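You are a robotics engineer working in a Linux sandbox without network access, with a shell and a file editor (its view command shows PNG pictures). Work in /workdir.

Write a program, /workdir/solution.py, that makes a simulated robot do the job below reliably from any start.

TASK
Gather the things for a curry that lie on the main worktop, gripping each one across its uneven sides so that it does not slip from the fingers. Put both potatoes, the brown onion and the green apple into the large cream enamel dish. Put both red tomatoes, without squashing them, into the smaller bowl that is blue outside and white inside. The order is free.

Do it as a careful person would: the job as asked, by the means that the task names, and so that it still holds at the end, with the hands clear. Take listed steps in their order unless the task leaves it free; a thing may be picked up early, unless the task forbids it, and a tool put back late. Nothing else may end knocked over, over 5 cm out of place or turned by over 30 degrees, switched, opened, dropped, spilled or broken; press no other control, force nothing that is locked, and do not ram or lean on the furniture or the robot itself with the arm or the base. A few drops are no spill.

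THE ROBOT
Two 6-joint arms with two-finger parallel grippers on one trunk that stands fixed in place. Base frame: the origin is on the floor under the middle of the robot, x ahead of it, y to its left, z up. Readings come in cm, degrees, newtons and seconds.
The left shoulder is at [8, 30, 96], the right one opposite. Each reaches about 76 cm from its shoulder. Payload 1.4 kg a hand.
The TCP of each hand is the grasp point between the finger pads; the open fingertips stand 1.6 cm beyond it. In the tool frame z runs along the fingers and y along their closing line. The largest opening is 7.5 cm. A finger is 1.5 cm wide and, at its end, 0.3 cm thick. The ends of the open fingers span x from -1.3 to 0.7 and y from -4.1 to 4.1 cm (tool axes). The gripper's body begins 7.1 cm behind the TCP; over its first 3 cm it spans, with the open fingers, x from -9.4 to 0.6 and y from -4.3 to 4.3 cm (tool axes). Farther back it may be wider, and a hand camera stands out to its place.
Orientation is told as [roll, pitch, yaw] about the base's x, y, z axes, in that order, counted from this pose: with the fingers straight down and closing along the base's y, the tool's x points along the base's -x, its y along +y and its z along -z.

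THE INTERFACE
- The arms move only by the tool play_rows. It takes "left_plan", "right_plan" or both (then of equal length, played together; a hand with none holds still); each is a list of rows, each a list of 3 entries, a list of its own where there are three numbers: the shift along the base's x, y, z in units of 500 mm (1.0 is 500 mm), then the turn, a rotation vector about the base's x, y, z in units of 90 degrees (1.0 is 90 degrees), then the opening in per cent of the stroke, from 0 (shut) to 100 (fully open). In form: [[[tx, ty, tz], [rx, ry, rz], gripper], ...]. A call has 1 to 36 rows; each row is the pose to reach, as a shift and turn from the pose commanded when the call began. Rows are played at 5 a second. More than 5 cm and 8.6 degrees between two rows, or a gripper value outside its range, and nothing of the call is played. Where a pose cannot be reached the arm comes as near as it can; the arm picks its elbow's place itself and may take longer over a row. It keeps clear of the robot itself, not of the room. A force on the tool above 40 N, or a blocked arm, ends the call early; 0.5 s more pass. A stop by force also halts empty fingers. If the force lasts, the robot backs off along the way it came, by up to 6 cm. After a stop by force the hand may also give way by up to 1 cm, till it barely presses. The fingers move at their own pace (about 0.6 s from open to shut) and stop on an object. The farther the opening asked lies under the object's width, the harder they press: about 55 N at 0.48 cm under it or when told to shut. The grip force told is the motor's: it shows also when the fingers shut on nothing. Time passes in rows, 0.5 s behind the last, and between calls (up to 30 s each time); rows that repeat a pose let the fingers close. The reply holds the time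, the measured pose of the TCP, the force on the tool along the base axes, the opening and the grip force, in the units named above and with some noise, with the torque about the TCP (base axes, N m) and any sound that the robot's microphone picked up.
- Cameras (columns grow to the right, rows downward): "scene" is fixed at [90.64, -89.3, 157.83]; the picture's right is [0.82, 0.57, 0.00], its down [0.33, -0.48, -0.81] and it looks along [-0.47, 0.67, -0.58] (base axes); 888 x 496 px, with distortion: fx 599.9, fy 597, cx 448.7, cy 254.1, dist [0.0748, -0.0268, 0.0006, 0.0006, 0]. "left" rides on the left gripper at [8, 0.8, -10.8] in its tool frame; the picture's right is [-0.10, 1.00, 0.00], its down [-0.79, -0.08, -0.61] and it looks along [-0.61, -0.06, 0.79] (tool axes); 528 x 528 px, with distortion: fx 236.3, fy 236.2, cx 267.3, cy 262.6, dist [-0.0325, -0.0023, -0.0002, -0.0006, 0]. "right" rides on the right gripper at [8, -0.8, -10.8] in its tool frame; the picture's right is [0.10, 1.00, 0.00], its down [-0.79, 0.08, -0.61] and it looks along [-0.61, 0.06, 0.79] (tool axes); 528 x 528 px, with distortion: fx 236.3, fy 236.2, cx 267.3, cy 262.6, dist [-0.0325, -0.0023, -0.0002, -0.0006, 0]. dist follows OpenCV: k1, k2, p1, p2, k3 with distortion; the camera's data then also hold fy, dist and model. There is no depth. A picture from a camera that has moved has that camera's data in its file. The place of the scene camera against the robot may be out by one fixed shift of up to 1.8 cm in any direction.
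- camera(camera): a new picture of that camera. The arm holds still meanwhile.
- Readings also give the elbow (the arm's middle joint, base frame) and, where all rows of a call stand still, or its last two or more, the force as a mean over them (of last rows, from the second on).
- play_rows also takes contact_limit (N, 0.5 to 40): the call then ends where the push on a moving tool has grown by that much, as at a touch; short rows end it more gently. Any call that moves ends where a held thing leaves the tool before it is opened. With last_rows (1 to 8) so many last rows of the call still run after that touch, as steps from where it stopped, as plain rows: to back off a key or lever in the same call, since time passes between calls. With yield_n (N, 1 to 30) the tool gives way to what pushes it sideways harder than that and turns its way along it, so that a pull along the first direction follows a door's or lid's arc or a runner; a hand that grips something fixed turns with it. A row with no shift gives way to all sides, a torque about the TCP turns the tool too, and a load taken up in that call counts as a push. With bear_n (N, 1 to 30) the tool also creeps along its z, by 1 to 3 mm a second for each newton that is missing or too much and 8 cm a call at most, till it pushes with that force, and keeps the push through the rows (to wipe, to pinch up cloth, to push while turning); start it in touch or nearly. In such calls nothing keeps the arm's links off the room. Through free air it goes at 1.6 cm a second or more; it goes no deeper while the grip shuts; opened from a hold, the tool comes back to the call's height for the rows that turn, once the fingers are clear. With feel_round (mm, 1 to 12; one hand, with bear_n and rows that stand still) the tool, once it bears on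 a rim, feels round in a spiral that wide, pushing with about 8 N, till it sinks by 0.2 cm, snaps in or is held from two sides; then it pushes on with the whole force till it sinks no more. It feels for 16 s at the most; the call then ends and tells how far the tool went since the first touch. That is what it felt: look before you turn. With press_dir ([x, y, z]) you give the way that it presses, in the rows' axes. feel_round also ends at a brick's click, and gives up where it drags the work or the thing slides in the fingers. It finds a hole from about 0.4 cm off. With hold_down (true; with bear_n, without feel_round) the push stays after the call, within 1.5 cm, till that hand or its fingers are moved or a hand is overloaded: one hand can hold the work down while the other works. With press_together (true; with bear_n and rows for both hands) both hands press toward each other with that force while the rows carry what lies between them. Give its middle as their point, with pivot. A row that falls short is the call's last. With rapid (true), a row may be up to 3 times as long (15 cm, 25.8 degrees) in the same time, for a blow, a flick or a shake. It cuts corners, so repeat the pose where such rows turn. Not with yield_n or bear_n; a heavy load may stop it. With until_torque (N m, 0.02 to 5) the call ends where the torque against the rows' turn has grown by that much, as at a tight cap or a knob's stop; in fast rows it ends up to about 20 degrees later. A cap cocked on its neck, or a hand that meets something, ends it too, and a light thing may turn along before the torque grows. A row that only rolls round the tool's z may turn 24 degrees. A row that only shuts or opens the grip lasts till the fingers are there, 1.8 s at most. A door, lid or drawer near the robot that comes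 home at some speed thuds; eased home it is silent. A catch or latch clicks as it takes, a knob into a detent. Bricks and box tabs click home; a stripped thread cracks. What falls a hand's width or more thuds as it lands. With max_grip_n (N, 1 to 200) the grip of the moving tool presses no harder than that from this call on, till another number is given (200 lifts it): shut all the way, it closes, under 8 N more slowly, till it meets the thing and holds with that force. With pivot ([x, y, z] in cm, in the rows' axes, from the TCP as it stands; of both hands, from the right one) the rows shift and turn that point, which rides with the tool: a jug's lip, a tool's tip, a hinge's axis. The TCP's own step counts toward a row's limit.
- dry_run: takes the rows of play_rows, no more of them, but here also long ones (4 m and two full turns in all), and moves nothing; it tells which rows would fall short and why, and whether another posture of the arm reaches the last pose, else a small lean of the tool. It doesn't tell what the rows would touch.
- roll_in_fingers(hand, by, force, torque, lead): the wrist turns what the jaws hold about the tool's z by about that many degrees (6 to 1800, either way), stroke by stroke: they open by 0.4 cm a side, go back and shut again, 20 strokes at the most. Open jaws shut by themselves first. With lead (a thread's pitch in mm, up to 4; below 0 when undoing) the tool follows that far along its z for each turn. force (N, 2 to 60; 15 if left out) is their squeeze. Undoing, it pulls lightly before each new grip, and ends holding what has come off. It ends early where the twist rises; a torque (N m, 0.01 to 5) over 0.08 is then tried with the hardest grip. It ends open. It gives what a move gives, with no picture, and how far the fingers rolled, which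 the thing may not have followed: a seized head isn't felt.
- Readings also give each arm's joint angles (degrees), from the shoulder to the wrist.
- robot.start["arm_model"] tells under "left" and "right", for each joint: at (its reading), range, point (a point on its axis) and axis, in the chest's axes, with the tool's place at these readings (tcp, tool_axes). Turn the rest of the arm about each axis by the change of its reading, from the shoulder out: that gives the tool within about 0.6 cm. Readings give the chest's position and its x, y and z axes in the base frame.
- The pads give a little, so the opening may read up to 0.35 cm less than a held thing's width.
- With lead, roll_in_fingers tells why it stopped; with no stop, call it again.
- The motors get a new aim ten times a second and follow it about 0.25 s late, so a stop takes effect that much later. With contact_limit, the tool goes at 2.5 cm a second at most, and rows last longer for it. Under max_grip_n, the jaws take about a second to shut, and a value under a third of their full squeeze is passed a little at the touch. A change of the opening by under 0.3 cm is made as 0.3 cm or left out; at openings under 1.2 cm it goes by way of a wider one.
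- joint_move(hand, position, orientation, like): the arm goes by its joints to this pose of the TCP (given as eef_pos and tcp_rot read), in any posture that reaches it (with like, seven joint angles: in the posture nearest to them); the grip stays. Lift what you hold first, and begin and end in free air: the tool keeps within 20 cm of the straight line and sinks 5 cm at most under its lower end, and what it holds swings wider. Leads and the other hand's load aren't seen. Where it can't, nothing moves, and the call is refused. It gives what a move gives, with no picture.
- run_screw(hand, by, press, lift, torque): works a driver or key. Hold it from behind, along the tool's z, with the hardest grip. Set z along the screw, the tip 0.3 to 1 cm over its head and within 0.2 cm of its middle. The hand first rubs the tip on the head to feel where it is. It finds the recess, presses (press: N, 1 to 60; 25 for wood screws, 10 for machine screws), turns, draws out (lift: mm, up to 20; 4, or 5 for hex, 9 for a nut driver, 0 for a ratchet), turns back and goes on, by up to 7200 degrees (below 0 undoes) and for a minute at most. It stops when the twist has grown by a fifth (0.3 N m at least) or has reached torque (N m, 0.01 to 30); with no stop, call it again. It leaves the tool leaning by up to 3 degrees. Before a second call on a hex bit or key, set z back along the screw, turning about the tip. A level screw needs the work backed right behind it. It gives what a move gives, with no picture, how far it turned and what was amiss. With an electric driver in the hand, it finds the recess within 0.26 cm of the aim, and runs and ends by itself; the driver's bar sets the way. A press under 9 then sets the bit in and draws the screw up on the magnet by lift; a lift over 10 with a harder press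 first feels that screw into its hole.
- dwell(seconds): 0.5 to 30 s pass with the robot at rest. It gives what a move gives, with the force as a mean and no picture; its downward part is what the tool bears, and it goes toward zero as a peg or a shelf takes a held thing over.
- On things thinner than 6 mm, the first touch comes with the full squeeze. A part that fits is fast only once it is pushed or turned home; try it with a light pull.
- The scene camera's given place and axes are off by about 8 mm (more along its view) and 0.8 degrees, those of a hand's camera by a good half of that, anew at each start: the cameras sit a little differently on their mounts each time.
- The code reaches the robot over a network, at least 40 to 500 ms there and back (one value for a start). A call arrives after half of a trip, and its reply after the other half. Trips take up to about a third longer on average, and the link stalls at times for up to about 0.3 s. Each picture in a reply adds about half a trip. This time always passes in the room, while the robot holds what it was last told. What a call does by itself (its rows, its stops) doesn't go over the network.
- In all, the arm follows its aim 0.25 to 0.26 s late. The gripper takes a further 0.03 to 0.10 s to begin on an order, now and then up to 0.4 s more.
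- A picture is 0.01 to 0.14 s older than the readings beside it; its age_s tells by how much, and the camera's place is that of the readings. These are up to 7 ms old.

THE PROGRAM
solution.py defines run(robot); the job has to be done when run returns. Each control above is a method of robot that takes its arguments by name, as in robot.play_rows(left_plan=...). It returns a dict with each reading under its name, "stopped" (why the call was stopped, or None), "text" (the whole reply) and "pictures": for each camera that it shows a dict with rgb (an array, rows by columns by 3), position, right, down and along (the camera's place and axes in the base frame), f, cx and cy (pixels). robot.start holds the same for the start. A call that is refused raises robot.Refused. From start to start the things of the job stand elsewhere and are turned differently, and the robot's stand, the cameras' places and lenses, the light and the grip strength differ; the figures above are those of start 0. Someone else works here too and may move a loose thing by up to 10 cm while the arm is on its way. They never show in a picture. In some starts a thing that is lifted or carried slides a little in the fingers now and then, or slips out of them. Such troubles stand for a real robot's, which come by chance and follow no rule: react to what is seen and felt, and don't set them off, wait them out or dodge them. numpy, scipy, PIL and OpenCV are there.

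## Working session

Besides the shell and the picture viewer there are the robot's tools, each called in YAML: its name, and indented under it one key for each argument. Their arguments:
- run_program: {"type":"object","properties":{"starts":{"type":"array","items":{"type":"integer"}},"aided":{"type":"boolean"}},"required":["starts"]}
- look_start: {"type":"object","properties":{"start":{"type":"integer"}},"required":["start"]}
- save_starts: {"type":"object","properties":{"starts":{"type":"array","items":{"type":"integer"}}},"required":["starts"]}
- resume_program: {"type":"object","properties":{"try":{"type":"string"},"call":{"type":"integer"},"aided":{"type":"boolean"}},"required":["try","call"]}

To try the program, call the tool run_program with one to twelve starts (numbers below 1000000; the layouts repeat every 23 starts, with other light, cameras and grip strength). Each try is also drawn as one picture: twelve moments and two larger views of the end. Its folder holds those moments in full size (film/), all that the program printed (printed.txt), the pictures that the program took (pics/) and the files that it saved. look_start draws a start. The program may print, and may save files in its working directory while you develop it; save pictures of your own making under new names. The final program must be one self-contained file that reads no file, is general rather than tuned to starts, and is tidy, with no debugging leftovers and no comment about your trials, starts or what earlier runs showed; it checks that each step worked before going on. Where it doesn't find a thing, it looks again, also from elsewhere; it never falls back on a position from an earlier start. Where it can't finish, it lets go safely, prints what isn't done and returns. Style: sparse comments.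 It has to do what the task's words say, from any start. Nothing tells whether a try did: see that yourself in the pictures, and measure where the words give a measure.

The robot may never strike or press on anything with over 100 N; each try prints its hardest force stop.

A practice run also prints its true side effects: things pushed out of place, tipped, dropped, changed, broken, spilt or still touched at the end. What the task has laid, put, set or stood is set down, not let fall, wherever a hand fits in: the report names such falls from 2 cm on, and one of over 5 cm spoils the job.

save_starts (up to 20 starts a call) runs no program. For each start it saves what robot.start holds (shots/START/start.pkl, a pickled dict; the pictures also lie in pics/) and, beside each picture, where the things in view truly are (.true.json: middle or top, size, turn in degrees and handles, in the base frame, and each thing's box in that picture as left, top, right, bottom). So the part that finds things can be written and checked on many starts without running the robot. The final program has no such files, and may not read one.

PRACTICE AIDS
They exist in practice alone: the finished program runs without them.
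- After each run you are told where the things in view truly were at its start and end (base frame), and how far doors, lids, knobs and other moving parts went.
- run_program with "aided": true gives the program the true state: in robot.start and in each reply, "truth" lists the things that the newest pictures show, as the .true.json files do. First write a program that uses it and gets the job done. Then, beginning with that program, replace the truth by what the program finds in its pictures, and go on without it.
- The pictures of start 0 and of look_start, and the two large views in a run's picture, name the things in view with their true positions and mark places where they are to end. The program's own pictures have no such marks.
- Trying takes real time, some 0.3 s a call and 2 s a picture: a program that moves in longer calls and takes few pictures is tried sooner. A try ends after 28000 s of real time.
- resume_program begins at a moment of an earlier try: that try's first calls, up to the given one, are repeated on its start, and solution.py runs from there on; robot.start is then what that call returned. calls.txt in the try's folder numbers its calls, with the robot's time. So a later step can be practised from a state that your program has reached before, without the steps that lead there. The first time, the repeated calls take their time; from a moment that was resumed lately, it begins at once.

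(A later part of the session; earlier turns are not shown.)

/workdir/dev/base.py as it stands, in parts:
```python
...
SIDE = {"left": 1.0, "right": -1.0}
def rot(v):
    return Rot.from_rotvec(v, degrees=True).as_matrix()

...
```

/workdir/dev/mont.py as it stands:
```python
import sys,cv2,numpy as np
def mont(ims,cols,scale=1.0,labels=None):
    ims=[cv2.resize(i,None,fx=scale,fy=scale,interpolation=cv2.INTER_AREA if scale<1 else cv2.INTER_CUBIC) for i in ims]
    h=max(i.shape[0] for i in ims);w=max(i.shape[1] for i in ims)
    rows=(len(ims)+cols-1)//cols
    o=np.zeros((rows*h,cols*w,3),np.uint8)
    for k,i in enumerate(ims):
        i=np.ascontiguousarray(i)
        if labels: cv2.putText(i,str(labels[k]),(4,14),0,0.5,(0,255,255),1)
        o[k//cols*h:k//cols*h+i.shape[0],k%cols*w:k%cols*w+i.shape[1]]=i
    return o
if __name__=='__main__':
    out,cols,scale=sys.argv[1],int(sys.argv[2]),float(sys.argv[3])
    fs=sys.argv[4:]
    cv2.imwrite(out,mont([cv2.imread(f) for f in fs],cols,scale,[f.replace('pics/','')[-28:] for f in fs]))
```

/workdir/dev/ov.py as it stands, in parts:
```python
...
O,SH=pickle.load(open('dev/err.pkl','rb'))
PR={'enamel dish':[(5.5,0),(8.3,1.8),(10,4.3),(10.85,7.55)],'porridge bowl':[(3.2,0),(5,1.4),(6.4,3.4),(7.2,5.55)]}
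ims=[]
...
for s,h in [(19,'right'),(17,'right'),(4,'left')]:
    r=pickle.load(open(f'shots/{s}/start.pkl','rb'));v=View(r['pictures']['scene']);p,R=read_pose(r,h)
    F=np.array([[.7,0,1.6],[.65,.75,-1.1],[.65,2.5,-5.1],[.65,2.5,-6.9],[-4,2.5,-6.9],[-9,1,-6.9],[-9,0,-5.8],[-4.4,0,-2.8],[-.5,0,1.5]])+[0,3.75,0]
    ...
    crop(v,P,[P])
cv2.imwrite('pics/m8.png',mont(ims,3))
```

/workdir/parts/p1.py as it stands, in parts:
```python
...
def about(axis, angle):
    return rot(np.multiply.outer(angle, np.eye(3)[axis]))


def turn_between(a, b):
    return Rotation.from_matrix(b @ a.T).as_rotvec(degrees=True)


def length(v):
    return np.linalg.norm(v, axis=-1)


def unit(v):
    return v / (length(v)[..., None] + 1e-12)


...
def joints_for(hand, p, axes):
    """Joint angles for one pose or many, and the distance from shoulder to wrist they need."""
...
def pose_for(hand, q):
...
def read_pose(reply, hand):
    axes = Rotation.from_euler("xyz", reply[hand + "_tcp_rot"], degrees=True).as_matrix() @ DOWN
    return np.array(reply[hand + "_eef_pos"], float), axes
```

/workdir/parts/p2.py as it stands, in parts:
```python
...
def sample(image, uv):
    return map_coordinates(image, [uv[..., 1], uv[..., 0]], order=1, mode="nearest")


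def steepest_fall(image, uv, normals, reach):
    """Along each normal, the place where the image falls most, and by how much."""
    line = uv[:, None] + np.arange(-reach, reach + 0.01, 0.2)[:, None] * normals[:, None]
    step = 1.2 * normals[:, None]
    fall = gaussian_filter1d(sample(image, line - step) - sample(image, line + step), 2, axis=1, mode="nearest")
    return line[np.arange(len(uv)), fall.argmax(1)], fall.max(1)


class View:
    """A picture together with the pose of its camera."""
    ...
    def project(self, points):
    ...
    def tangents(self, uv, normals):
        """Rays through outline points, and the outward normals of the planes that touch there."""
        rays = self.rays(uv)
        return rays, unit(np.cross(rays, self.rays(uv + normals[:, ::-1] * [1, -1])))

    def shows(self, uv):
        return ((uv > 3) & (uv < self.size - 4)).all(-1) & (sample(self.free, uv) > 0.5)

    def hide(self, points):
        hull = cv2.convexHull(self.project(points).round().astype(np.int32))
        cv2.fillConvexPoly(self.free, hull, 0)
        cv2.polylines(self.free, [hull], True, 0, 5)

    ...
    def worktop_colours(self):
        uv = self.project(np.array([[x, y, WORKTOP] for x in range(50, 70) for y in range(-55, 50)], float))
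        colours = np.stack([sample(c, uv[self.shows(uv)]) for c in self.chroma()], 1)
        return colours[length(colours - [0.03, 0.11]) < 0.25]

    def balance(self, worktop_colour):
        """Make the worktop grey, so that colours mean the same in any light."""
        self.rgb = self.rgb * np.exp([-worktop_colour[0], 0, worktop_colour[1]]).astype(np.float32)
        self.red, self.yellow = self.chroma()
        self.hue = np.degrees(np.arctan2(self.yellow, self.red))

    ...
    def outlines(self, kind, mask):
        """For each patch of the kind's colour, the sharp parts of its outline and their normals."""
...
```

```bash
cd /workdir; cat > parts/p3.py <<'E'


# ---------------------------------------------------------------- finding things

# Half length, width and height, and the height of the middle over what it lies on.
PRODUCE = {"potato": ((3.99, 2.85, 2.12), 1.95), "onion": ((3.27, 3.27, 2.6), 2.4),
           "apple": ((3.46, 3.46, 3.17), 3.1), "tomato": ((3.08, 3.08, 2.58), 2.4)}
# Wall from the middle of the bottom to the rim, as (radius, height).
VESSELS = {"dish": np.array([[0, 0.2], [5.6, 0.2], [8.0, 1.9], [9.75, 4.35], [10.84, 7.5]]),
           "bowl": np.array([[0, 0.25], [3.1, 0.25], [5.15, 1.55], [6.4, 3.45], [7.2, 5.5]])}
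HALF_WALL = 0.18


def extent(kind, normals):
    """How far a piece of produce reaches from its middle along normals given in its own axes."""
    return length(normals * PRODUCE[kind][0])


class Sighting:
    """Offset of a thing from the camera, then its yaw (produce) or the lean of its rim (vessels)."""

    def __init__(self, kind, values, spread, coverage, sure):
        self.kind, self.values, self.spread, self.coverage, self.sure = kind, values, spread, coverage, sure


def coverage_of(normals, offset):
    """Share of the directions round the line of sight in which the outline was seen."""
    across = unit(np.cross(offset, normals[0]))
    angles = np.arctan2(normals @ across, normals @ np.cross(across, unit(offset)))
    return len(np.unique(np.floor(angles / np.pi * 9) % 18)) / 18


def consensus(normals, extents, tolerance, plausible):
    """Offset that the most tangent planes agree on, and which row of extents it used."""
    rng = np.random.default_rng(0)
    picks = rng.integers(len(normals), size=(500, 3))
    rows = rng.integers(len(extents), size=500)
    offsets = np.linalg.solve(normals[picks] + 1e-9 * np.eye(3), -extents[rows[:, None], picks][..., None])[..., 0]
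    misses = (offsets @ normals.T + extents[rows]) / tolerance
    scores = np.maximum(1 - misses**2, 0).sum(1) * plausible(offsets)
    best = scores.argmax()
    return (offsets[best], rows[best]) if scores[best] >= 8 else (None, None)


def refine(misses, values, slack, tolerance):
    """Robust fit near values; gives the values, the inliers and their mean information."""
    fit = least_squares(lambda v: np.r_[misses(v) / tolerance, 0.5 * (v - values) / slack],
                        values, loss="cauchy", f_scale=0.7, x_scale=slack, max_nfev=25)
    inliers = np.abs(misses(fit.x)) < 1.3 * tolerance
    slopes = np.stack([(misses(fit.x + step) - misses(fit.x))[inliers] for step in np.eye(len(values)) * 1e-3], 1) * 1e3
    return fit.x, inliers, slopes.T @ slopes / max(1, inliers.sum())


def fit_produce(view, kind, rays, normals, plausible, attitude=np.eye(3), yaws=None):
    """Fit one piece to an outline; gives the sighting and the outline points it accounts for."""
    if yaws is None:
        yaws = np.arange(0.0, 180, 12) if kind == "potato" else np.zeros(1)
    sight = unit(rays.mean(0))
    offset, row = consensus(normals, extent(kind, normals @ about(2, yaws) @ attitude), 0.25,
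                            lambda c: plausible(c) & (unit(c) @ sight > 0.8))
    if offset is None:
        return None, None
    near = length(np.cross(rays, offset)) < extent(kind, normals @ about(2, yaws[row]) @ attitude) + 0.8
    pixel = length(offset) / view.focal[0]
    slack = np.array([20, 20, 20, 25.0])

    def misses(v):
        return normals[near] @ v[:3] + extent(kind, normals[near] @ about(2, v[3]) @ attitude)

    values, inliers, information = refine(misses, np.r_[offset, yaws[row]], slack, 0.16 + 0.4 * pixel)
    if inliers.sum() < 12:
        return None, None
    offset = values[:3]
    coverage = min(coverage_of(normals[near][inliers], offset), inliers.sum() * pixel / 14)
    if coverage < 0.3 or not plausible(offset):
        return None, None
    spread = np.linalg.inv(information * 7 * coverage / (0.1**2 + (0.4 * pixel)**2) + np.diag(slack**-2))
    spread[:3, :3] += np.outer(offset, offset) * (0.015**2 + (0.1 * pixel)**2) + 0.07**2 * np.eye(3)
    used = length(np.cross(rays, offset)) < PRODUCE[kind][0][1]
    used[np.flatnonzero(near)[inliers]] = True
    return Sighting(kind, values, spread, coverage, coverage >= 0.5), used


def find_produce(view, kind, plausible, **shape):
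    mask = view.mask(kind)
    found = []
    for uv, normals in view.outlines(kind, mask):
        rays, planes = view.tangents(uv, normals)
        here = []
        while len(rays) >= 20 and len(here) < 2:
            sighting, used = fit_produce(view, kind, rays, planes, plausible, **shape)
            if sighting is None:
                break
            here.append(sighting)
            rays, planes = rays[~used], planes[~used]
        for sighting in here:
            rays = rays[length(np.cross(rays, sighting.values[:3])) > PRODUCE[kind][0][0] + 0.8]
        for sighting in here:
            sighting.sure &= len(rays) < 0.3 * len(uv)
        found += here
    return found


def ring(radius, count):
    angles = np.linspace(0, 2 * np.pi, count, endpoint=False)
    return radius * np.c_[np.cos(angles), np.sin(angles), np.zeros(count)]


def search_rim(view, kind):
    """Middle of the best ring of rim colour round a white inside, anywhere on the worktop."""
    radius, height = VESSELS[kind][-1]
    r, _, b = cv2.split(np.log(cv2.GaussianBlur(view.rgb, (0, 0), 0.6) + 8))
    kernel = np.ones((5, 5), np.uint8)
    line = cv2.morphologyEx(r, cv2.MORPH_BLACKHAT, np.ones((9, 9), np.uint8)) if kind == "dish" else b - r - 0.1
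    line, darkest = cv2.dilate(line, kernel), cv2.erode(r, kernel)
    white = np.where(np.hypot(view.red, view.yellow) < 0.18, r, 0)
    middles = np.array([[x, y, WORKTOP + height] for x in np.arange(44, 86, 0.7) for y in np.arange(-60, 55, 0.7)])
    middles = middles[view.shows(view.project(middles))]
    if not len(middles):
        return None
    on = view.project(middles[:, None] + ring(radius, 28))
    inside = view.project(middles[:, None] + ring(radius - 1.1, 28))
    evidence = np.minimum(sample(line, on), sample(white, inside) - sample(darkest, on))
    scores = (np.clip(evidence / 0.3, 0, 1) * view.shows(on)).mean(1)
    return middles[scores.argmax()] if scores.max() > 0.5 else None


def fit_rim(view, kind, middle, doubt):
    """Fit the edge between a vessel's white inside and its dark rim, near the given middle."""
    radius = VESSELS[kind][-1, 0]
    values, slack = np.r_[middle - view.origin, 0, 0], np.array([5, 5, 5, 0.05, 0.05])
    pixel = length(values[:3]) / view.focal[0]
    tolerance = 0.08 + 0.5 * pixel
    produce = ((view.red > 0.12) | (view.yellow > 0.5)).astype(np.float32)
    for stage, reach in enumerate((doubt, 0.5, 0.25)):
        circle = ring(radius - HALF_WALL, 90)
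        circle[:, 2] = -circle[:, :2] @ values[3:]
        uv = view.project(view.origin + values[:3] + circle)
        normals = unit(np.roll(uv, -1, 0) - np.roll(uv, 1, 0))[:, ::-1] * [-1, 1]
        edge, fall = steepest_fall(view.rgb[..., 0], uv, normals, 1.5 + reach / pixel)
        open_to_view = view.shows(uv) & (sample(produce, uv - 3 * normals) < 0.5)
        good = open_to_view & view.shows(edge) & (fall > 15) & (sample(produce, edge + 1.5 * normals) < 0.5)
        if good.sum() < 22:
            return None
        planes = view.tangents(edge[good], normals[good])[1]

        def misses(v):
            return planes @ v[:3] + radius * length(np.cross(planes, unit(np.r_[v[3:], 1]))) - HALF_WALL

        if stage == 0:
            offset, _ = consensus(planes, misses(np.zeros(5))[None], 2 * tolerance,
                                  lambda c: length(c - values[:3]) < 1.5 * doubt + 0.03 * length(values[:3]))
            if offset is None:
                return None
            values[:3] = offset
        values, inliers, information = refine(misses, values, slack, tolerance)
    coverage = inliers.sum() / 90
    if coverage < 0.25 or inliers.sum() < 0.55 * open_to_view.sum():
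        return None
    spread = np.linalg.inv(information * 12 * coverage / (0.06**2 + (0.5 * pixel)**2) + np.diag(slack**-2))
    spread[:3, :3] += np.outer(values[:3], values[:3]) * (0.005**2 + (0.4 * pixel / radius)**2) + 0.07**2 * np.eye(3)
    spread[3:, 3:] += 0.005**2 * np.eye(2)
    return Sighting(kind, values, spread, coverage, coverage >= 0.55)
E
cat > parts/p4.py <<'E'


# ---------------------------------------------------------------- what is where

class Belief:
    """One Kalman filter over the errors of arms and cameras and the places of all things."""

    def __init__(self):
        self.mean, self.cov = np.zeros(0), np.zeros((0, 0))

    def add(self, mean, cov):
        count = len(mean)
        slots = len(self.mean) + np.arange(count)
        self.mean, self.cov = np.pad(self.mean, (0, count)), np.pad(self.cov, (0, count))
        self.reset(slots, mean, cov)
        return slots

    def reset(self, slots, mean, cov):
        self.fade(slots, 0.0, cov)
        self.mean[slots] = mean

    def fade(self, slots, keep, noise):
        self.mean[slots] *= keep
        self.cov[slots] *= keep
        self.cov[:, slots] *= keep
        self.cov[np.ix_(slots, slots)] += noise

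    def surprise(self, miss, slopes, spread):
        return miss @ np.linalg.solve(slopes @ self.cov @ slopes.T + spread, miss)

    def update(self, miss, slopes, spread):
        gain = self.cov @ slopes.T @ np.linalg.inv(slopes @ self.cov @ slopes.T + spread)
        self.mean = self.mean + gain @ miss
        rest = np.eye(len(self.mean)) - gain @ slopes
        self.cov = rest @ self.cov @ rest.T + gain @ spread @ gain.T


def variances(*deviations):
    return np.diag(np.square(deviations, dtype=float))


class Thing:
    """Produce (place: its middle) or a vessel (place: the middle of its rim)."""

    def __init__(self, belief, kind, goal=None):
        self.belief, self.kind, self.goal = belief, kind, goal
        self.slots = belief.add(np.zeros(4), np.eye(4))
        self.known = self.seen = self.held = False
        self.tries = 0

    @property
    def place(self):
        return self.belief.mean[self.slots[:3]]

    @property
    def attitude(self):
        return about(2, self.belief.mean[self.slots[3]])

    def expect(self, place, yaw, doubt, height_doubt):
        self.belief.reset(self.slots, np.r_[place, yaw], variances(doubt, doubt, height_doubt, 60))
        self.known, self.seen = True, False

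    def surrounds(self, point):
        return self.known and length((point - self.place)[:2]) < VESSELS[self.kind][-1, 0] - 1.5

    @property
    def done(self):
        return self.known and self.goal.surrounds(self.place) and self.place[2] < self.goal.place[2] + 1


class SceneCamera:
    name = "scene"

    def __init__(self, belief, picture):
        self.belief = belief
        self.slots = belief.add(np.zeros(6), variances(1.3, 1.3, 1.3, 0.8, 0.8, 0.8))
        self.given = View(picture)
        self.white = np.median(self.given.worktop_colours(), 0)

    def camera_pose(self, error):
        return self.given.origin + error[:3], rot(error[3:]) @ self.given.axes

    def view(self, picture):
        return View(picture)


class World:
    def __init__(self, belief):
        self.belief = belief
        self.dish, self.bowl = self.vessels = [Thing(belief, "dish"), Thing(belief, "bowl")]
        self.produce = [Thing(belief, kind, self.dish) for kind in ("potato", "potato", "onion", "apple")]
        self.produce += [Thing(belief, "tomato", self.bowl) for _ in range(2)]

    def obstacles(self, but=None):
        return [t for t in self.vessels + self.produce if t.known and t is not but]

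    def observe(self, camera, view):
        """Work a picture into the belief and give the things that it showed."""
        view.balance(camera.white)
        for thing in self.obstacles():
            drift = 0.03 if thing in self.vessels else 0.08
            self.belief.fade(thing.slots, 1.0, variances(drift, drift, 0, 2))
        slopes = self.aim(camera, view)
        doubt = np.sqrt(np.diag(slopes @ self.belief.cov @ slopes.T))
        sightings = [s for kind in PRODUCE for s in find_produce(view, kind, self.lying(kind, view.origin, doubt))]
        shown = self.absorb(camera, view, sightings, [t for t in self.produce if not t.held])
        for vessel in self.vessels:
            slopes = self.aim(camera, view)
            if view.origin[2] > WORKTOP + VESSELS[vessel.kind][-1, 1] + 3:
                shown += self.observe_vessel(camera, view, vessel, np.sqrt(np.diag(slopes @ self.belief.cov @ slopes.T)))
        self.aim(camera, view)
        return shown

    def observe_vessel(self, camera, view, vessel, doubt):
        sighting = None
        if vessel.known:
            offset = vessel.place - view.origin
            if -unit(offset)[2] < 0.22:
                return []
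            sighting = fit_rim(view, vessel.kind, vessel.place, min(3, 0.9 + 2 * doubt[3:].max() * length(offset)))
        if not (sighting and sighting.sure) and view.origin[2] > WORKTOP + 22:
            middle = search_rim(view, vessel.kind)
            elsewhere = None if middle is None else fit_rim(view, vessel.kind, middle, 1.0)
            sighting = elsewhere if elsewhere and elsewhere.sure else sighting
        return self.absorb(camera, view, [sighting], [vessel]) if sighting else []

    def pose_slopes(self, camera):
        """The camera's pose, and how it shifts and turns (radians) with each entry of the belief."""
        error = self.belief.mean[camera.slots]
        origin, axes = camera.camera_pose(error)
        slopes = np.zeros((6, len(self.belief.mean)))
        for slot, step in zip(camera.slots, np.eye(len(error)) * 0.01):
            moved, turned = camera.camera_pose(error + step)
            slopes[:, slot] = np.r_[moved - origin, np.radians(turn_between(axes, turned))] * 100
        return origin, axes, slopes

    def aim(self, camera, view):
        view.origin, view.axes, slopes = self.pose_slopes(camera)
        return slopes

    def lying(self, kind, origin, doubt):
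        """Test for offsets from the camera at which such a piece can lie, on the worktop or in a vessel."""
        def plausible(offsets):
            places = origin + offsets
            above = places[..., 2] - WORKTOP - PRODUCE[kind][1]
            allowed = 0.8 + 3 * doubt[2] + 3 * doubt[3:5].max() * length(offsets) + 0.09 * np.abs(offsets[..., 2])
            heap = sum(5.0 * (length((places - v.place)[..., :2]) < VESSELS[v.kind][-1, 0])
                       for v in self.vessels if v.known)
            within = (np.abs(places[..., 0] - 61) < 25) & (np.abs(places[..., 1]) < 80)
            return within & (above > -allowed) & (above < allowed + heap)
        return plausible

    def compare(self, view, pose, sighting, thing):
        origin, axes, pose_slopes = pose
        back = view.axes @ axes.T
        slopes = np.zeros((len(sighting.values), len(self.belief.mean)))
        slopes[:3] = np.cross(thing.place - origin, pose_slopes[3:].T).T - pose_slopes[:3]
        slopes[np.arange(3), thing.slots[:3]] = 1
        spread = sighting.spread
        if thing in self.vessels:
            slopes[3:] = np.cross(UP, pose_slopes[3:].T).T[:2]
            rest = sighting.values[3:] - (back @ UP)[:2]
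        else:
            slopes[3, thing.slots[3]] = 1
            rest = (sighting.values[3] - self.belief.mean[thing.slots[3]] + 90) % 180 - 90
            # Seen from low down, a potato looks the same when mirrored about the line of sight.
            if thing.kind != "potato" or (abs(rest) > 20 and -unit(sighting.values[:3])[2] < 0.5):
                rest, slopes[3] = 0.0, 0.0
                spread = spread + variances(0, 0, 0, 1000)
            if any(v.surrounds(thing.place) for v in self.vessels):
                spread = 6 * spread + variances(0.2, 0.2, 0.2, 15)
        return np.r_[sighting.values[:3] - back @ (thing.place - origin), rest], slopes, spread

    def absorb(self, camera, view, sightings, things):
        """Match sightings to things where they are expected; clear ones left over are things found anew."""
        shown = []
        while sightings:
            pose = self.pose_slopes(camera)
            pairs = [(s, t) for s in sightings for t in things if t.kind == s.kind and t not in shown]
            rated = [(self.belief.surprise(*self.compare(view, pose, s, t)), s, t) for s, t in pairs if t.known]
            rated = [(surprise - 15 * s.coverage, s, t) for surprise, s, t in rated if surprise < 25]
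            if rated:
                _, sighting, thing = min(rated, key=lambda r: r[0])
            else:
                sighting = max(sightings, key=lambda s: s.coverage)
                thing = self.relocate(view, pose, sighting, [t for s, t in pairs if s is sighting], shown)
            sightings.remove(sighting)
            if thing:
                self.belief.update(*self.compare(view, pose, sighting, thing))
                thing.seen = True
                shown.append(thing)
        return shown

    def relocate(self, view, pose, sighting, candidates, shown):
        if not (sighting.sure and candidates):
            return None
        origin, axes, _ = pose
        offset = axes @ view.axes.T @ sighting.values[:3]
        is_vessel = sighting.kind in VESSELS
        height = WORKTOP + (VESSELS[sighting.kind][-1, 1] if is_vessel else PRODUCE[sighting.kind][1])
        place = origin + offset
        place += sighting.spread[:3, 2] / (sighting.spread[2, 2] + 0.5) * (height - place[2])
        if any(length(t.place - place) < 3.5 for t in shown):
            return None
        thing = min(candidates, key=lambda t: length(t.place - place) if t.known else 4.0)
        if thing.known and length(thing.place - place) > 16:
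            return None
        if not is_vessel and any(v.surrounds(place) for v in self.vessels):
            thing.expect(np.r_[place[:2], height + 1.2], sighting.values[3], 10, 1.2)
        else:
            thing.expect(np.r_[place[:2], height], sighting.values[3], 10, 0.08)
        return thing
E
cat > parts/p5.py <<'E'


# ---------------------------------------------------------------- arms

FULL_OPENING = 7.5
FRICTION_LAG = np.array([0.22, 0.5, 0.35, 0.22, 0.15, 0.3])
SWING_PLAY = 0.4
WOBBLE = variances(0.15, 0.15, 0.15, 0.25, 0.25, 0.25)
CLEAR_HEIGHT = WORKTOP + 9.5


class Setback(Exception):
    """A step did not work out."""


def along(corners, spacing=0.9):
    corners = np.array(corners, float)
    return np.concatenate([np.linspace(a, b, int(length(b - a) / spacing) + 1, endpoint=False)
                           for a, b in zip(corners, corners[1:])] + [corners[-1:]])


def hand_spheres(hand, opening):
    """Middles (tool axes) and radii of spheres that outline the fingers, the body and the camera."""
    finger = np.r_[along([[-9, 1.3, -5.8], [-4.4, 1, -2.8], [-0.5, 0.25, 1.5], [0.65, 0.25, 1.6], [0.65, 0.75, -1.1],
                          [0.65, 2.4, -5], [0.65, 2.55, -6.8], [-4, 2.55, -6.8], [-9, 1.3, -6.8]], 1.1),
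                   [[-1.5, 1.3, -2.5], [-1.2, 2.4, -5], [-3.2, 2.4, -5.2], [0.65, 0, -2], [0.65, 0, -4.5]]]
    finger = finger + [0, opening / 2, 0]
    body = np.r_[along([[0.65, -5, -6.8], [0.65, 5, -6.8]], 1.3),
                 along([[-9, -4.3, -9.5], [0.6, -4.3, -9.5], [0.6, 4.3, -9.5], [-9, 4.3, -9.5]], 2.5)]
    stick = along([[0, 0.3 * SIDE[hand], -12], [7, 0.8 * SIDE[hand], -12]])
    shell = np.r_[finger, finger * [1, -1, 1], body]
    return (np.r_[shell, stick, [[8.8, 0.9 * SIDE[hand], -11.8]]],
            np.r_[np.zeros(len(shell)), np.full(len(stick), 0.5), 1.7])


class Arm:
    """One arm and its camera. Its part of the belief: joint offsets, play of the first joint, passing wobble."""

    def __init__(self, robot, belief, hand):
        self.robot, self.belief, self.name = robot, belief, hand
        self.reply = robot.start
        p, axes = read_pose(self.reply, hand)
        given = View(self.reply["pictures"][hand])
        self.mount = self.given_mount = axes.T @ (given.origin - p), axes.T @ given.axes
        self.white = None
        self.joints = self.aim = joints_for(hand, p, axes)[0]
        self.sag, self.slack = np.zeros(6), 0.0
        self.opening = FULL_OPENING
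        self.load = self.load_place = self.load_attitude = None
        self.slots = np.r_[belief.add(np.zeros(6), self.offset_spread()),
                           belief.add([0.7 * SWING_PLAY], variances(0.2)), belief.add(np.zeros(6), WOBBLE)]

    def offset_spread(self):
        p, axes = pose_for(self.name, self.joints)
        moved = [pose_for(self.name, self.joints + step) for step in np.eye(6)]
        to_joints = np.linalg.inv(np.array([np.r_[m[0] - p, turn_between(axes, m[1])] for m in moved]).T)
        return to_joints @ variances(0.5, 0.5, 0.5, 2.8, 2.8, 2.8) @ to_joints.T + 0.4**2 * np.eye(6)

    def true_pose(self, error):
        joints = self.joints + error[:6]
        joints[0] -= error[6] * self.slack
        p, axes = pose_for(self.name, joints)
        return p + error[7:10], rot(error[10:]) @ axes

    def camera_pose(self, error):
        p, axes = self.true_pose(error)
        return p + axes @ self.mount[0], axes @ self.mount[1]

    @property
    def error(self):
        return self.belief.mean[self.slots]

    @property
    def pose(self):
        return self.true_pose(self.error)

    @property
    def width(self):
        return self.reply[self.name + "_width"]

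    def view(self, picture):
        view = View(picture)
        axes = view.axes @ self.given_mount[1].T
        self.note(view.origin - axes @ self.given_mount[0], axes)
        view.origin, view.axes = self.mount
        finger = np.r_[FINGER_OUTLINE, [[-9, 0.2, -6], [-9, 2.6, -7], [0.6, 2.6, -7]]] + [0, self.width / 2, 0]
        view.hide(finger)
        view.hide(finger * [1, -1, 1])
        view.hide(np.array(list(itertools.product((0.7, -9), (-5.5, 5.5), (-6.3, -13)))))
        return view

    def note(self, p, axes):
        joints = joints_for(self.name, p, axes)[0]
        before = pose_for(self.name, self.joints)
        keep = np.exp(-(length(p - before[0]) + 0.3 * length(turn_between(before[1], axes))) / 20)
        self.belief.fade(self.slots[7:], keep, (1 - keep**2) * WOBBLE)
        self.slack = float(np.clip(self.slack + (joints[0] - self.joints[0]) / SWING_PLAY, -1, 1))
        self.joints = joints

    def motor_angles(self, p, axes):
        error = self.error
        joints = joints_for(self.name, p - error[7:10], rot(-error[10:]) @ axes)[0] - error[:6]
        swing = joints[0] - (self.joints[0] - error[6] * self.slack)
        joints[0] += error[6] * np.clip(self.slack + 2 * np.sign(swing) * (swing / 0.15)**2, -1, 1)
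        return joints

    def play(self, aims, openings=None, **options):
        """Play joint aims as rows; gives why the call was stopped, or None."""
        p0, axes0 = pose_for(self.name, self.aim)
        rows = []
        for aim, opening in zip(aims, openings or itertools.repeat(self.opening)):
            p, axes = pose_for(self.name, aim)
            rows.append([((p - p0) / 50).tolist(), (turn_between(axes0, axes) / 90).tolist(),
                         float(np.clip(100 * opening / FULL_OPENING, 0, 100))])
            self.opening = opening
        self.reply = self.robot.play_rows(**{self.name + "_plan": rows}, **options)
        self.note(*read_pose(self.reply, self.name))
        stopped = self.reply["stopped"]
        if not stopped and "out of reach" in self.reply["text"]:
            stopped = "out of reach"
        self.aim = self.joints + self.sag if stopped else aims[-1]
        return stopped

    def drive(self, path, step, **options):
        """Run through motor angles, easing in and out and leading each joint by its friction."""
        path = np.array([self.joints, *path])
        poses = [pose_for(self.name, q) for q in path]
        gaps = [max(length(b[0] - a[0]) / step, length(turn_between(a[1], b[1])) / 4.5, 1e-6)
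                for a, b in zip(poses, poses[1:])]
        progress = np.r_[0, np.cumsum(gaps)]
        count = int(np.ceil(progress[-1])) + 1
        t = np.arange(1, count + 1) / count
        rows = np.stack([np.interp(t * t * (3 - 2 * t) * progress[-1], progress, q) for q in path.T], 1)
        lead, aims = np.clip(self.aim - self.joints - self.sag, -FRICTION_LAG, FRICTION_LAG), []
        for before, row in zip([self.joints, *rows], rows):
            lead = np.clip(lead + 4 * (row - before), -FRICTION_LAG, FRICTION_LAG)
            aims.append(row + lead + self.sag)
        aims.append(aims[-1])
        for first in range(0, len(aims), 36):
            stopped = self.play(aims[first:first + 36], **options)
            if stopped:
                return stopped
        return None

    def go(self, poses, step=2.0, tolerance=None):
        """Move through nearby poses in free air, and home in on the last one if a tolerance is given."""
        path = [self.motor_angles(*pose) for pose in poses]
        self.run(path, step)
        for _ in range(2 if tolerance else 0):
            if length(self.pose[0] - poses[-1][0]) < tolerance:
                break
            self.run([self.motor_angles(*poses[-1])], step)

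    def run(self, path, step):
        stopped = self.drive(path, step)
        short = length(pose_for(self.name, path[-1])[0] - pose_for(self.name, self.joints)[0])
        if stopped or short > 2.5:
            raise Setback(f"the {self.name} arm stopped short ({stopped or 'held back'})")
        self.sag = np.clip(self.sag + 0.4 * np.clip(path[-1] - self.joints, -1, 1), -2, 2)

    def line_to(self, p, axes):
        p0, axes0 = self.pose
        turn = turn_between(axes0, axes)
        count = int(max(length(p - p0) / 2, length(turn) / 5)) + 1
        return [(p0 + f * (p - p0), rot(f * turn) @ axes0) for f in np.arange(1, count + 1) / count]

    def swing_to(self, p, axes):
        """Long move by the joints, with the shoulder raised wherever the hand would dip too low."""
        middles, radii = hand_spheres(self.name, FULL_OPENING)
        if self.load:
            middles, radii = np.r_[middles, [self.load_place]], np.r_[radii, 3.5]

        def lowest(q):
            at, facing = pose_for(self.name, q + self.error[:6])
            return (at[2] + middles @ facing[2] - radii).min()

        start, goal = self.joints, self.motor_angles(p, axes)
        floor = min(CLEAR_HEIGHT, lowest(start), lowest(goal))
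        path = [start + f * (goal - start) for f in np.linspace(0, 1, 13)[1:]]
        for q in path[:-1]:
            for _ in range(60):
                if lowest(q) > floor - 0.2:
                    break
                q[1] -= 0.3
        self.run(path, 2.6)

    def open_to(self, opening):
        self.play([self.aim] * 2, [opening] * 2)

    def squeeze(self, force):
        self.play([self.aim] * 8, [0.0] * 8, max_grip_n=force)
E
cat > dev/lib.py <<'E'
import sys,pickle,glob,json,time; sys.path.insert(0,'dev')
from mont import mont
for _f in sorted(glob.glob('parts/p*.py')): exec(compile(open(_f).read(),_f,'exec'))
np.set_printoptions(suppress=True,precision=2,linewidth=190)
NM={'enamel dish':'dish','porridge bowl':'bowl'}
def truth_of(T,t):
    c=[x for x in T if NM.get(x['name'],x['name'])==t.kind]
    return min(c,key=lambda x:length(np.array(x['centre'][:2])-t.place[:2])) if c else None
def report(W,T,shown=None):
    E=[(t,t.place[:2]-truth_of(T,t)['centre'][:2]) for t in W.obstacles()]
    m=np.median([e for _,e in E],0)
    return f'{m} '+' '.join((t.kind[:2].upper() if shown is None or t in shown else t.kind[:2])+f"{length(e-m):.1f}"+(f"/{(W.belief.mean[t.slots[3]]-truth_of(T,t)['yaw']+90)%180-90:.0f}" if t.kind=='potato' else '') for t,e in E)+' MISSING '*(len(E)<8)+' '.join(t.kind for t in W.vessels+W.produce if not t.known)
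E
cat > dev/t_scene.py <<'E'
exec(open('dev/lib.py').read())
for d in sorted(glob.glob('shots/*'),key=lambda s:int(s[6:])):
    if len(sys.argv)>1 and int(d[6:])<int(sys.argv[1]): continue
    s=pickle.load(open(d+'/start.pkl','rb'));T=json.load(open(d+'/pics/000_scene.true.json'))['things']
    B=Belief();W=World(B);c=SceneCamera(B,s['pictures']['scene']);t0=time.time()
    W.observe(c,c.view(s['pictures']['scene']));print(d[6:],f'{time.time()-t0:.1f}s',report(W,T))
E
python3 dev/t_scene.py
```

```text
0 0.5s [0.65 0.72] DI0.0 BO0.3 PO0.4/5 PO0.3/5 ON0.5 AP0.2 TO0.2 TO0.3
1 0.6s [-0.74  0.77] DI0.1 PO0.4/-1 PO0.3/11 ON0.4 AP0.6 TO0.9 TO1.2 MISSING bowl
2 0.6s [0.18 0.85] DI0.2 BO0.2 PO0.0/-4 PO0.3/22 ON0.3 AP0.2 TO0.3 TO0.0
3 0.6s [1.28 1.26] DI0.3 BO0.3 PO0.6/-2 PO1.0/-17 ON0.2 AP0.1 TO0.5 TO0.3
4 0.6s [0.49 0.58] DI0.1 PO0.1/0 PO0.1/-3 ON0.2 AP0.1 TO0.0 TO0.1 MISSING bowl
5 0.6s [-0.32  0.16] DI0.2 BO0.2 PO0.3/1 PO0.4/16 ON0.2 AP0.1 TO0.4 TO0.3
6 0.6s [-0.35  1.19] DI0.2 BO0.3 PO0.7/9 PO0.4/12 ON0.0 AP0.1 TO0.1 TO0.5
7 0.6s [-1.01 -0.07] DI0.2 BO0.5 PO0.5/-14 PO0.4/6 ON0.2 AP0.2 TO0.4 TO0.8
8 0.6s [ 0.27 -0.32] DI0.0 PO0.4/2 PO0.2/2 ON0.4 AP0.3 TO0.3 TO0.6 MISSING bowl
9 0.7s [ 0.57 -0.19] DI0.2 PO0.3/7 PO0.6/15 ON0.5 AP0.6 TO0.4 MISSING bowl tomato
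11 0.6s [1.09 0.06] DI0.2 PO0.8/6 PO0.4/5 ON0.0 AP0.2 TO0.4 TO0.7 MISSING bowl
12 0.7s [ 0.18 -0.1 ] DI0.0 BO0.0 PO0.0/15 PO0.2/-3 ON0.5 AP0.1 TO0.1 TO0.0
13 0.7s [0.41 0.54] DI0.0 PO0.1/-12 PO0.1/14 ON0.4 AP0.7 TO0.6 TO1.1 MISSING bowl
14 0.6s [-1.81 -0.36] DI0.5 PO1.0/-5 PO0.7/12 ON0.5 AP0.2 TO0.1 TO0.9 MISSING bowl
15 0.7s [ 0.26 -0.63] DI0.0 BO0.0 PO0.3/10 PO0.1/2 ON0.1 AP0.1 TO0.0 TO0.1
16 0.7s [-1.16  1.2 ] DI0.0 BO0.2 PO0.3/7 PO0.5/-19 ON0.1 AP0.0 TO0.3 TO0.2
17 0.6s [-0.3   0.03] DI0.1 BO0.1 PO0.2/-11 PO0.3/-6 ON0.3 AP0.1 TO0.2 TO0.1
18 0.7s [0.72 0.04] DI0.0 BO0.4 PO0.3/4 PO0.2/4 ON0.4 AP0.2 TO0.3 TO0.5
19 0.6s [-0.23 -1.73] DI0.0 PO0.1/8 PO0.2/-2 ON0.1 AP0.3 TO0.2 TO0.2 MISSING bowl
20 0.7s [ 0.51 -1.64] DI0.0 BO0.0 PO0.2/-3 PO0.2/19 ON0.3 AP0.2 TO0.2 TO0.3
21 0.6s [-1.24 -0.19] DI0.2 BO0.1 PO0.5/-1 PO0.4/-6 ON0.2 AP0.1 TO0.1 TO0.0
22 0.7s [ 1.15 -1.28] DI0.3 BO0.1 PO0.3/2 PO0.4/19 ON0.1 AP0.0 TO0.2 TO0.4
23 0.5s [0.15 0.47] DI0.2 BO0.1 PO0.6/-1 PO0.9/-17 ON0.1 AP0.0 TO0.2 TO0.1
24 0.6s [0.16 0.19] DI0.1 PO0.3/-3 PO0.2/-1 ON0.3 AP0.5 TO0.6 TO0.4 MISSING bowl
25 0.6s [-0.41 -0.13] DI0.1 PO0.1/-4 PO0.1/4 ON0.2 AP0.2 TO0.1 TO0.0 MISSING bowl
26 0.8s [-0.77 -0.42] DI0.0 PO0.2/10 ON0.3 AP0.1 TO0.3 TO0.4 MISSING bowl potato
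27 0.7s [1.02 0.26] DI0.1 BO0.5 PO0.3/12 PO0.2/15 ON0.2 AP0.2 TO0.4 TO0.9
28 0.7s [-0.53 -0.63] DI0.3 BO0.1 PO0.6/-4 PO0.3/2 ON0.1 AP0.1 TO0.4 TO0.3
29 0.6s [-1.13  1.71] DI0.3 PO0.3/7 PO0.4/11 ON0.1 AP0.2 TO0.2 TO0.3 MISSING bowl
30 0.6s [-0.54 -1.  ] DI0.2 BO0.0 PO0.4/-11 PO0.5/36 ON0.0 AP0.0 TO0.1 TO0.0
31 0.7s [-1.08  0.09] DI0.1 PO0.4/4 PO0.2/2 ON0.5 AP0.0 TO0.6 TO0.7 MISSING bowl
32 0.7s [0.17 1.3 ] DI0.0 BO0.2 PO0.3/-9 PO1.1/31 ON0.2 AP0.0 TO0.3 TO0.2
34 0.6s [-0.37 -0.92] DI0.1 PO0.6/9 PO0.3/-4 ON0.1 AP0.1 TO0.4 TO0.1 MISSING bowl
35 0.7s [0.29 0.67] DI0.1 BO0.1 PO0.1/-3 PO0.2/-4 ON0.5 AP0.0 TO0.0 TO0.1
36 0.5s [-0.09 -0.24] DI0.1 PO0.1/10 PO0.1/-11 ON0.3 AP0.5 TO0.7 TO1.1 MISSING bowl
37 0.6s [ 0.95 -0.01] DI0.1 PO0.3/2 PO0.1/10 ON0.2 AP0.2 TO0.3 TO0.8 MISSING bowl
38 0.6s [-0.75 -0.66] DI0.2 PO0.5/11 PO0.2/8 ON0.0 AP0.3 TO0.3 TO0.5 MISSING bowl
39 0.7s [ 0.44 -0.38] DI0.1 BO0.6 PO0.0/-6 PO0.5/4 ON0.2 AP0.7 TO0.6 TO1.1
```

```bash
cd /workdir; cat > dev/t2.py <<'E'
exec(open('dev/lib.py').read())
ims=[]
for d in [1,4,8,9,11,13,19,24,26,29,34,38]:
    s=pickle.load(open(f'shots/{d}/start.pkl','rb'));T=json.load(open(f'shots/{d}/pics/000_scene.true.json'))['things']
    B=Belief();W=World(B);c=SceneCamera(B,s['pictures']['scene']);v=c.view(s['pictures']['scene']);v.balance(c.white)
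    t=[x for x in T if x['name']=='porridge bowl'][0];m=search_rim(v,'bowl');f=fit_rim(v,'bowl',np.r_[t['centre'][:2],95.5],1.8)
    print(d,m,t['centre'],f and (f.coverage,f.values[:3]+v.origin))
    b=t['box'];u=(b[0]+b[2])//2;w=(b[1]+b[3])//2
    r,_,bl=cv2.split(np.log(cv2.GaussianBlur(v.rgb,(0,0),0.6)+8))
    ims.append(np.r_[np.clip(v.rgb[w-35:w+35,u-50:u+50,::-1],0,255),np.clip((bl-r)[w-35:w+35,u-50:u+50,None].repeat(3,2)*500,0,255)].astype(np.uint8))
cv2.imwrite('pics/m8.png',mont(ims,6,2.4))
E
python3 dev/t2.py
```

```text
1 None [62.9, 11.4, 92.9] (np.float64(1.0), array([61.33, 12.78, 97.26]))
4 None [64.5, 12.0, 92.9] (np.float64(1.0), array([65.48, 11.67, 96.02]))
8 None [64.5, 12.0, 92.9] (np.float64(0.9888888888888889), array([64.86, 11.35, 97.21]))
9 None [64.5, 22.0, 92.9] (np.float64(0.8444444444444444), array([66.07, 21.5 , 96.48]))
11 None [59.5, 7.0, 92.9] (np.float64(0.9888888888888889), array([61.34,  6.94, 97.24]))
13 [62.2 19.1 95.5] [62.5, 12.8, 92.9] None
19 None [64.5, 17.0, 92.9] None
24 None [62.9, 11.4, 92.9] (np.float64(1.0), array([63.02, 11.29, 95.23]))
26 None [64.5, 17.0, 92.9] (np.float64(0.9333333333333333), array([63.4 , 16.11, 98.35]))
29 None [63.2, 19.1, 92.9] (np.float64(0.9888888888888889), array([61.99, 20.31, 98.48]))
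34 None [59.5, 7.0, 92.9] (np.float64(0.9666666666666667), array([58.68,  6.62, 95.96]))
38 None [64.5, 12.0, 92.9] (np.float64(0.9777777777777777), array([63.43, 10.56, 97.4 ]))
```

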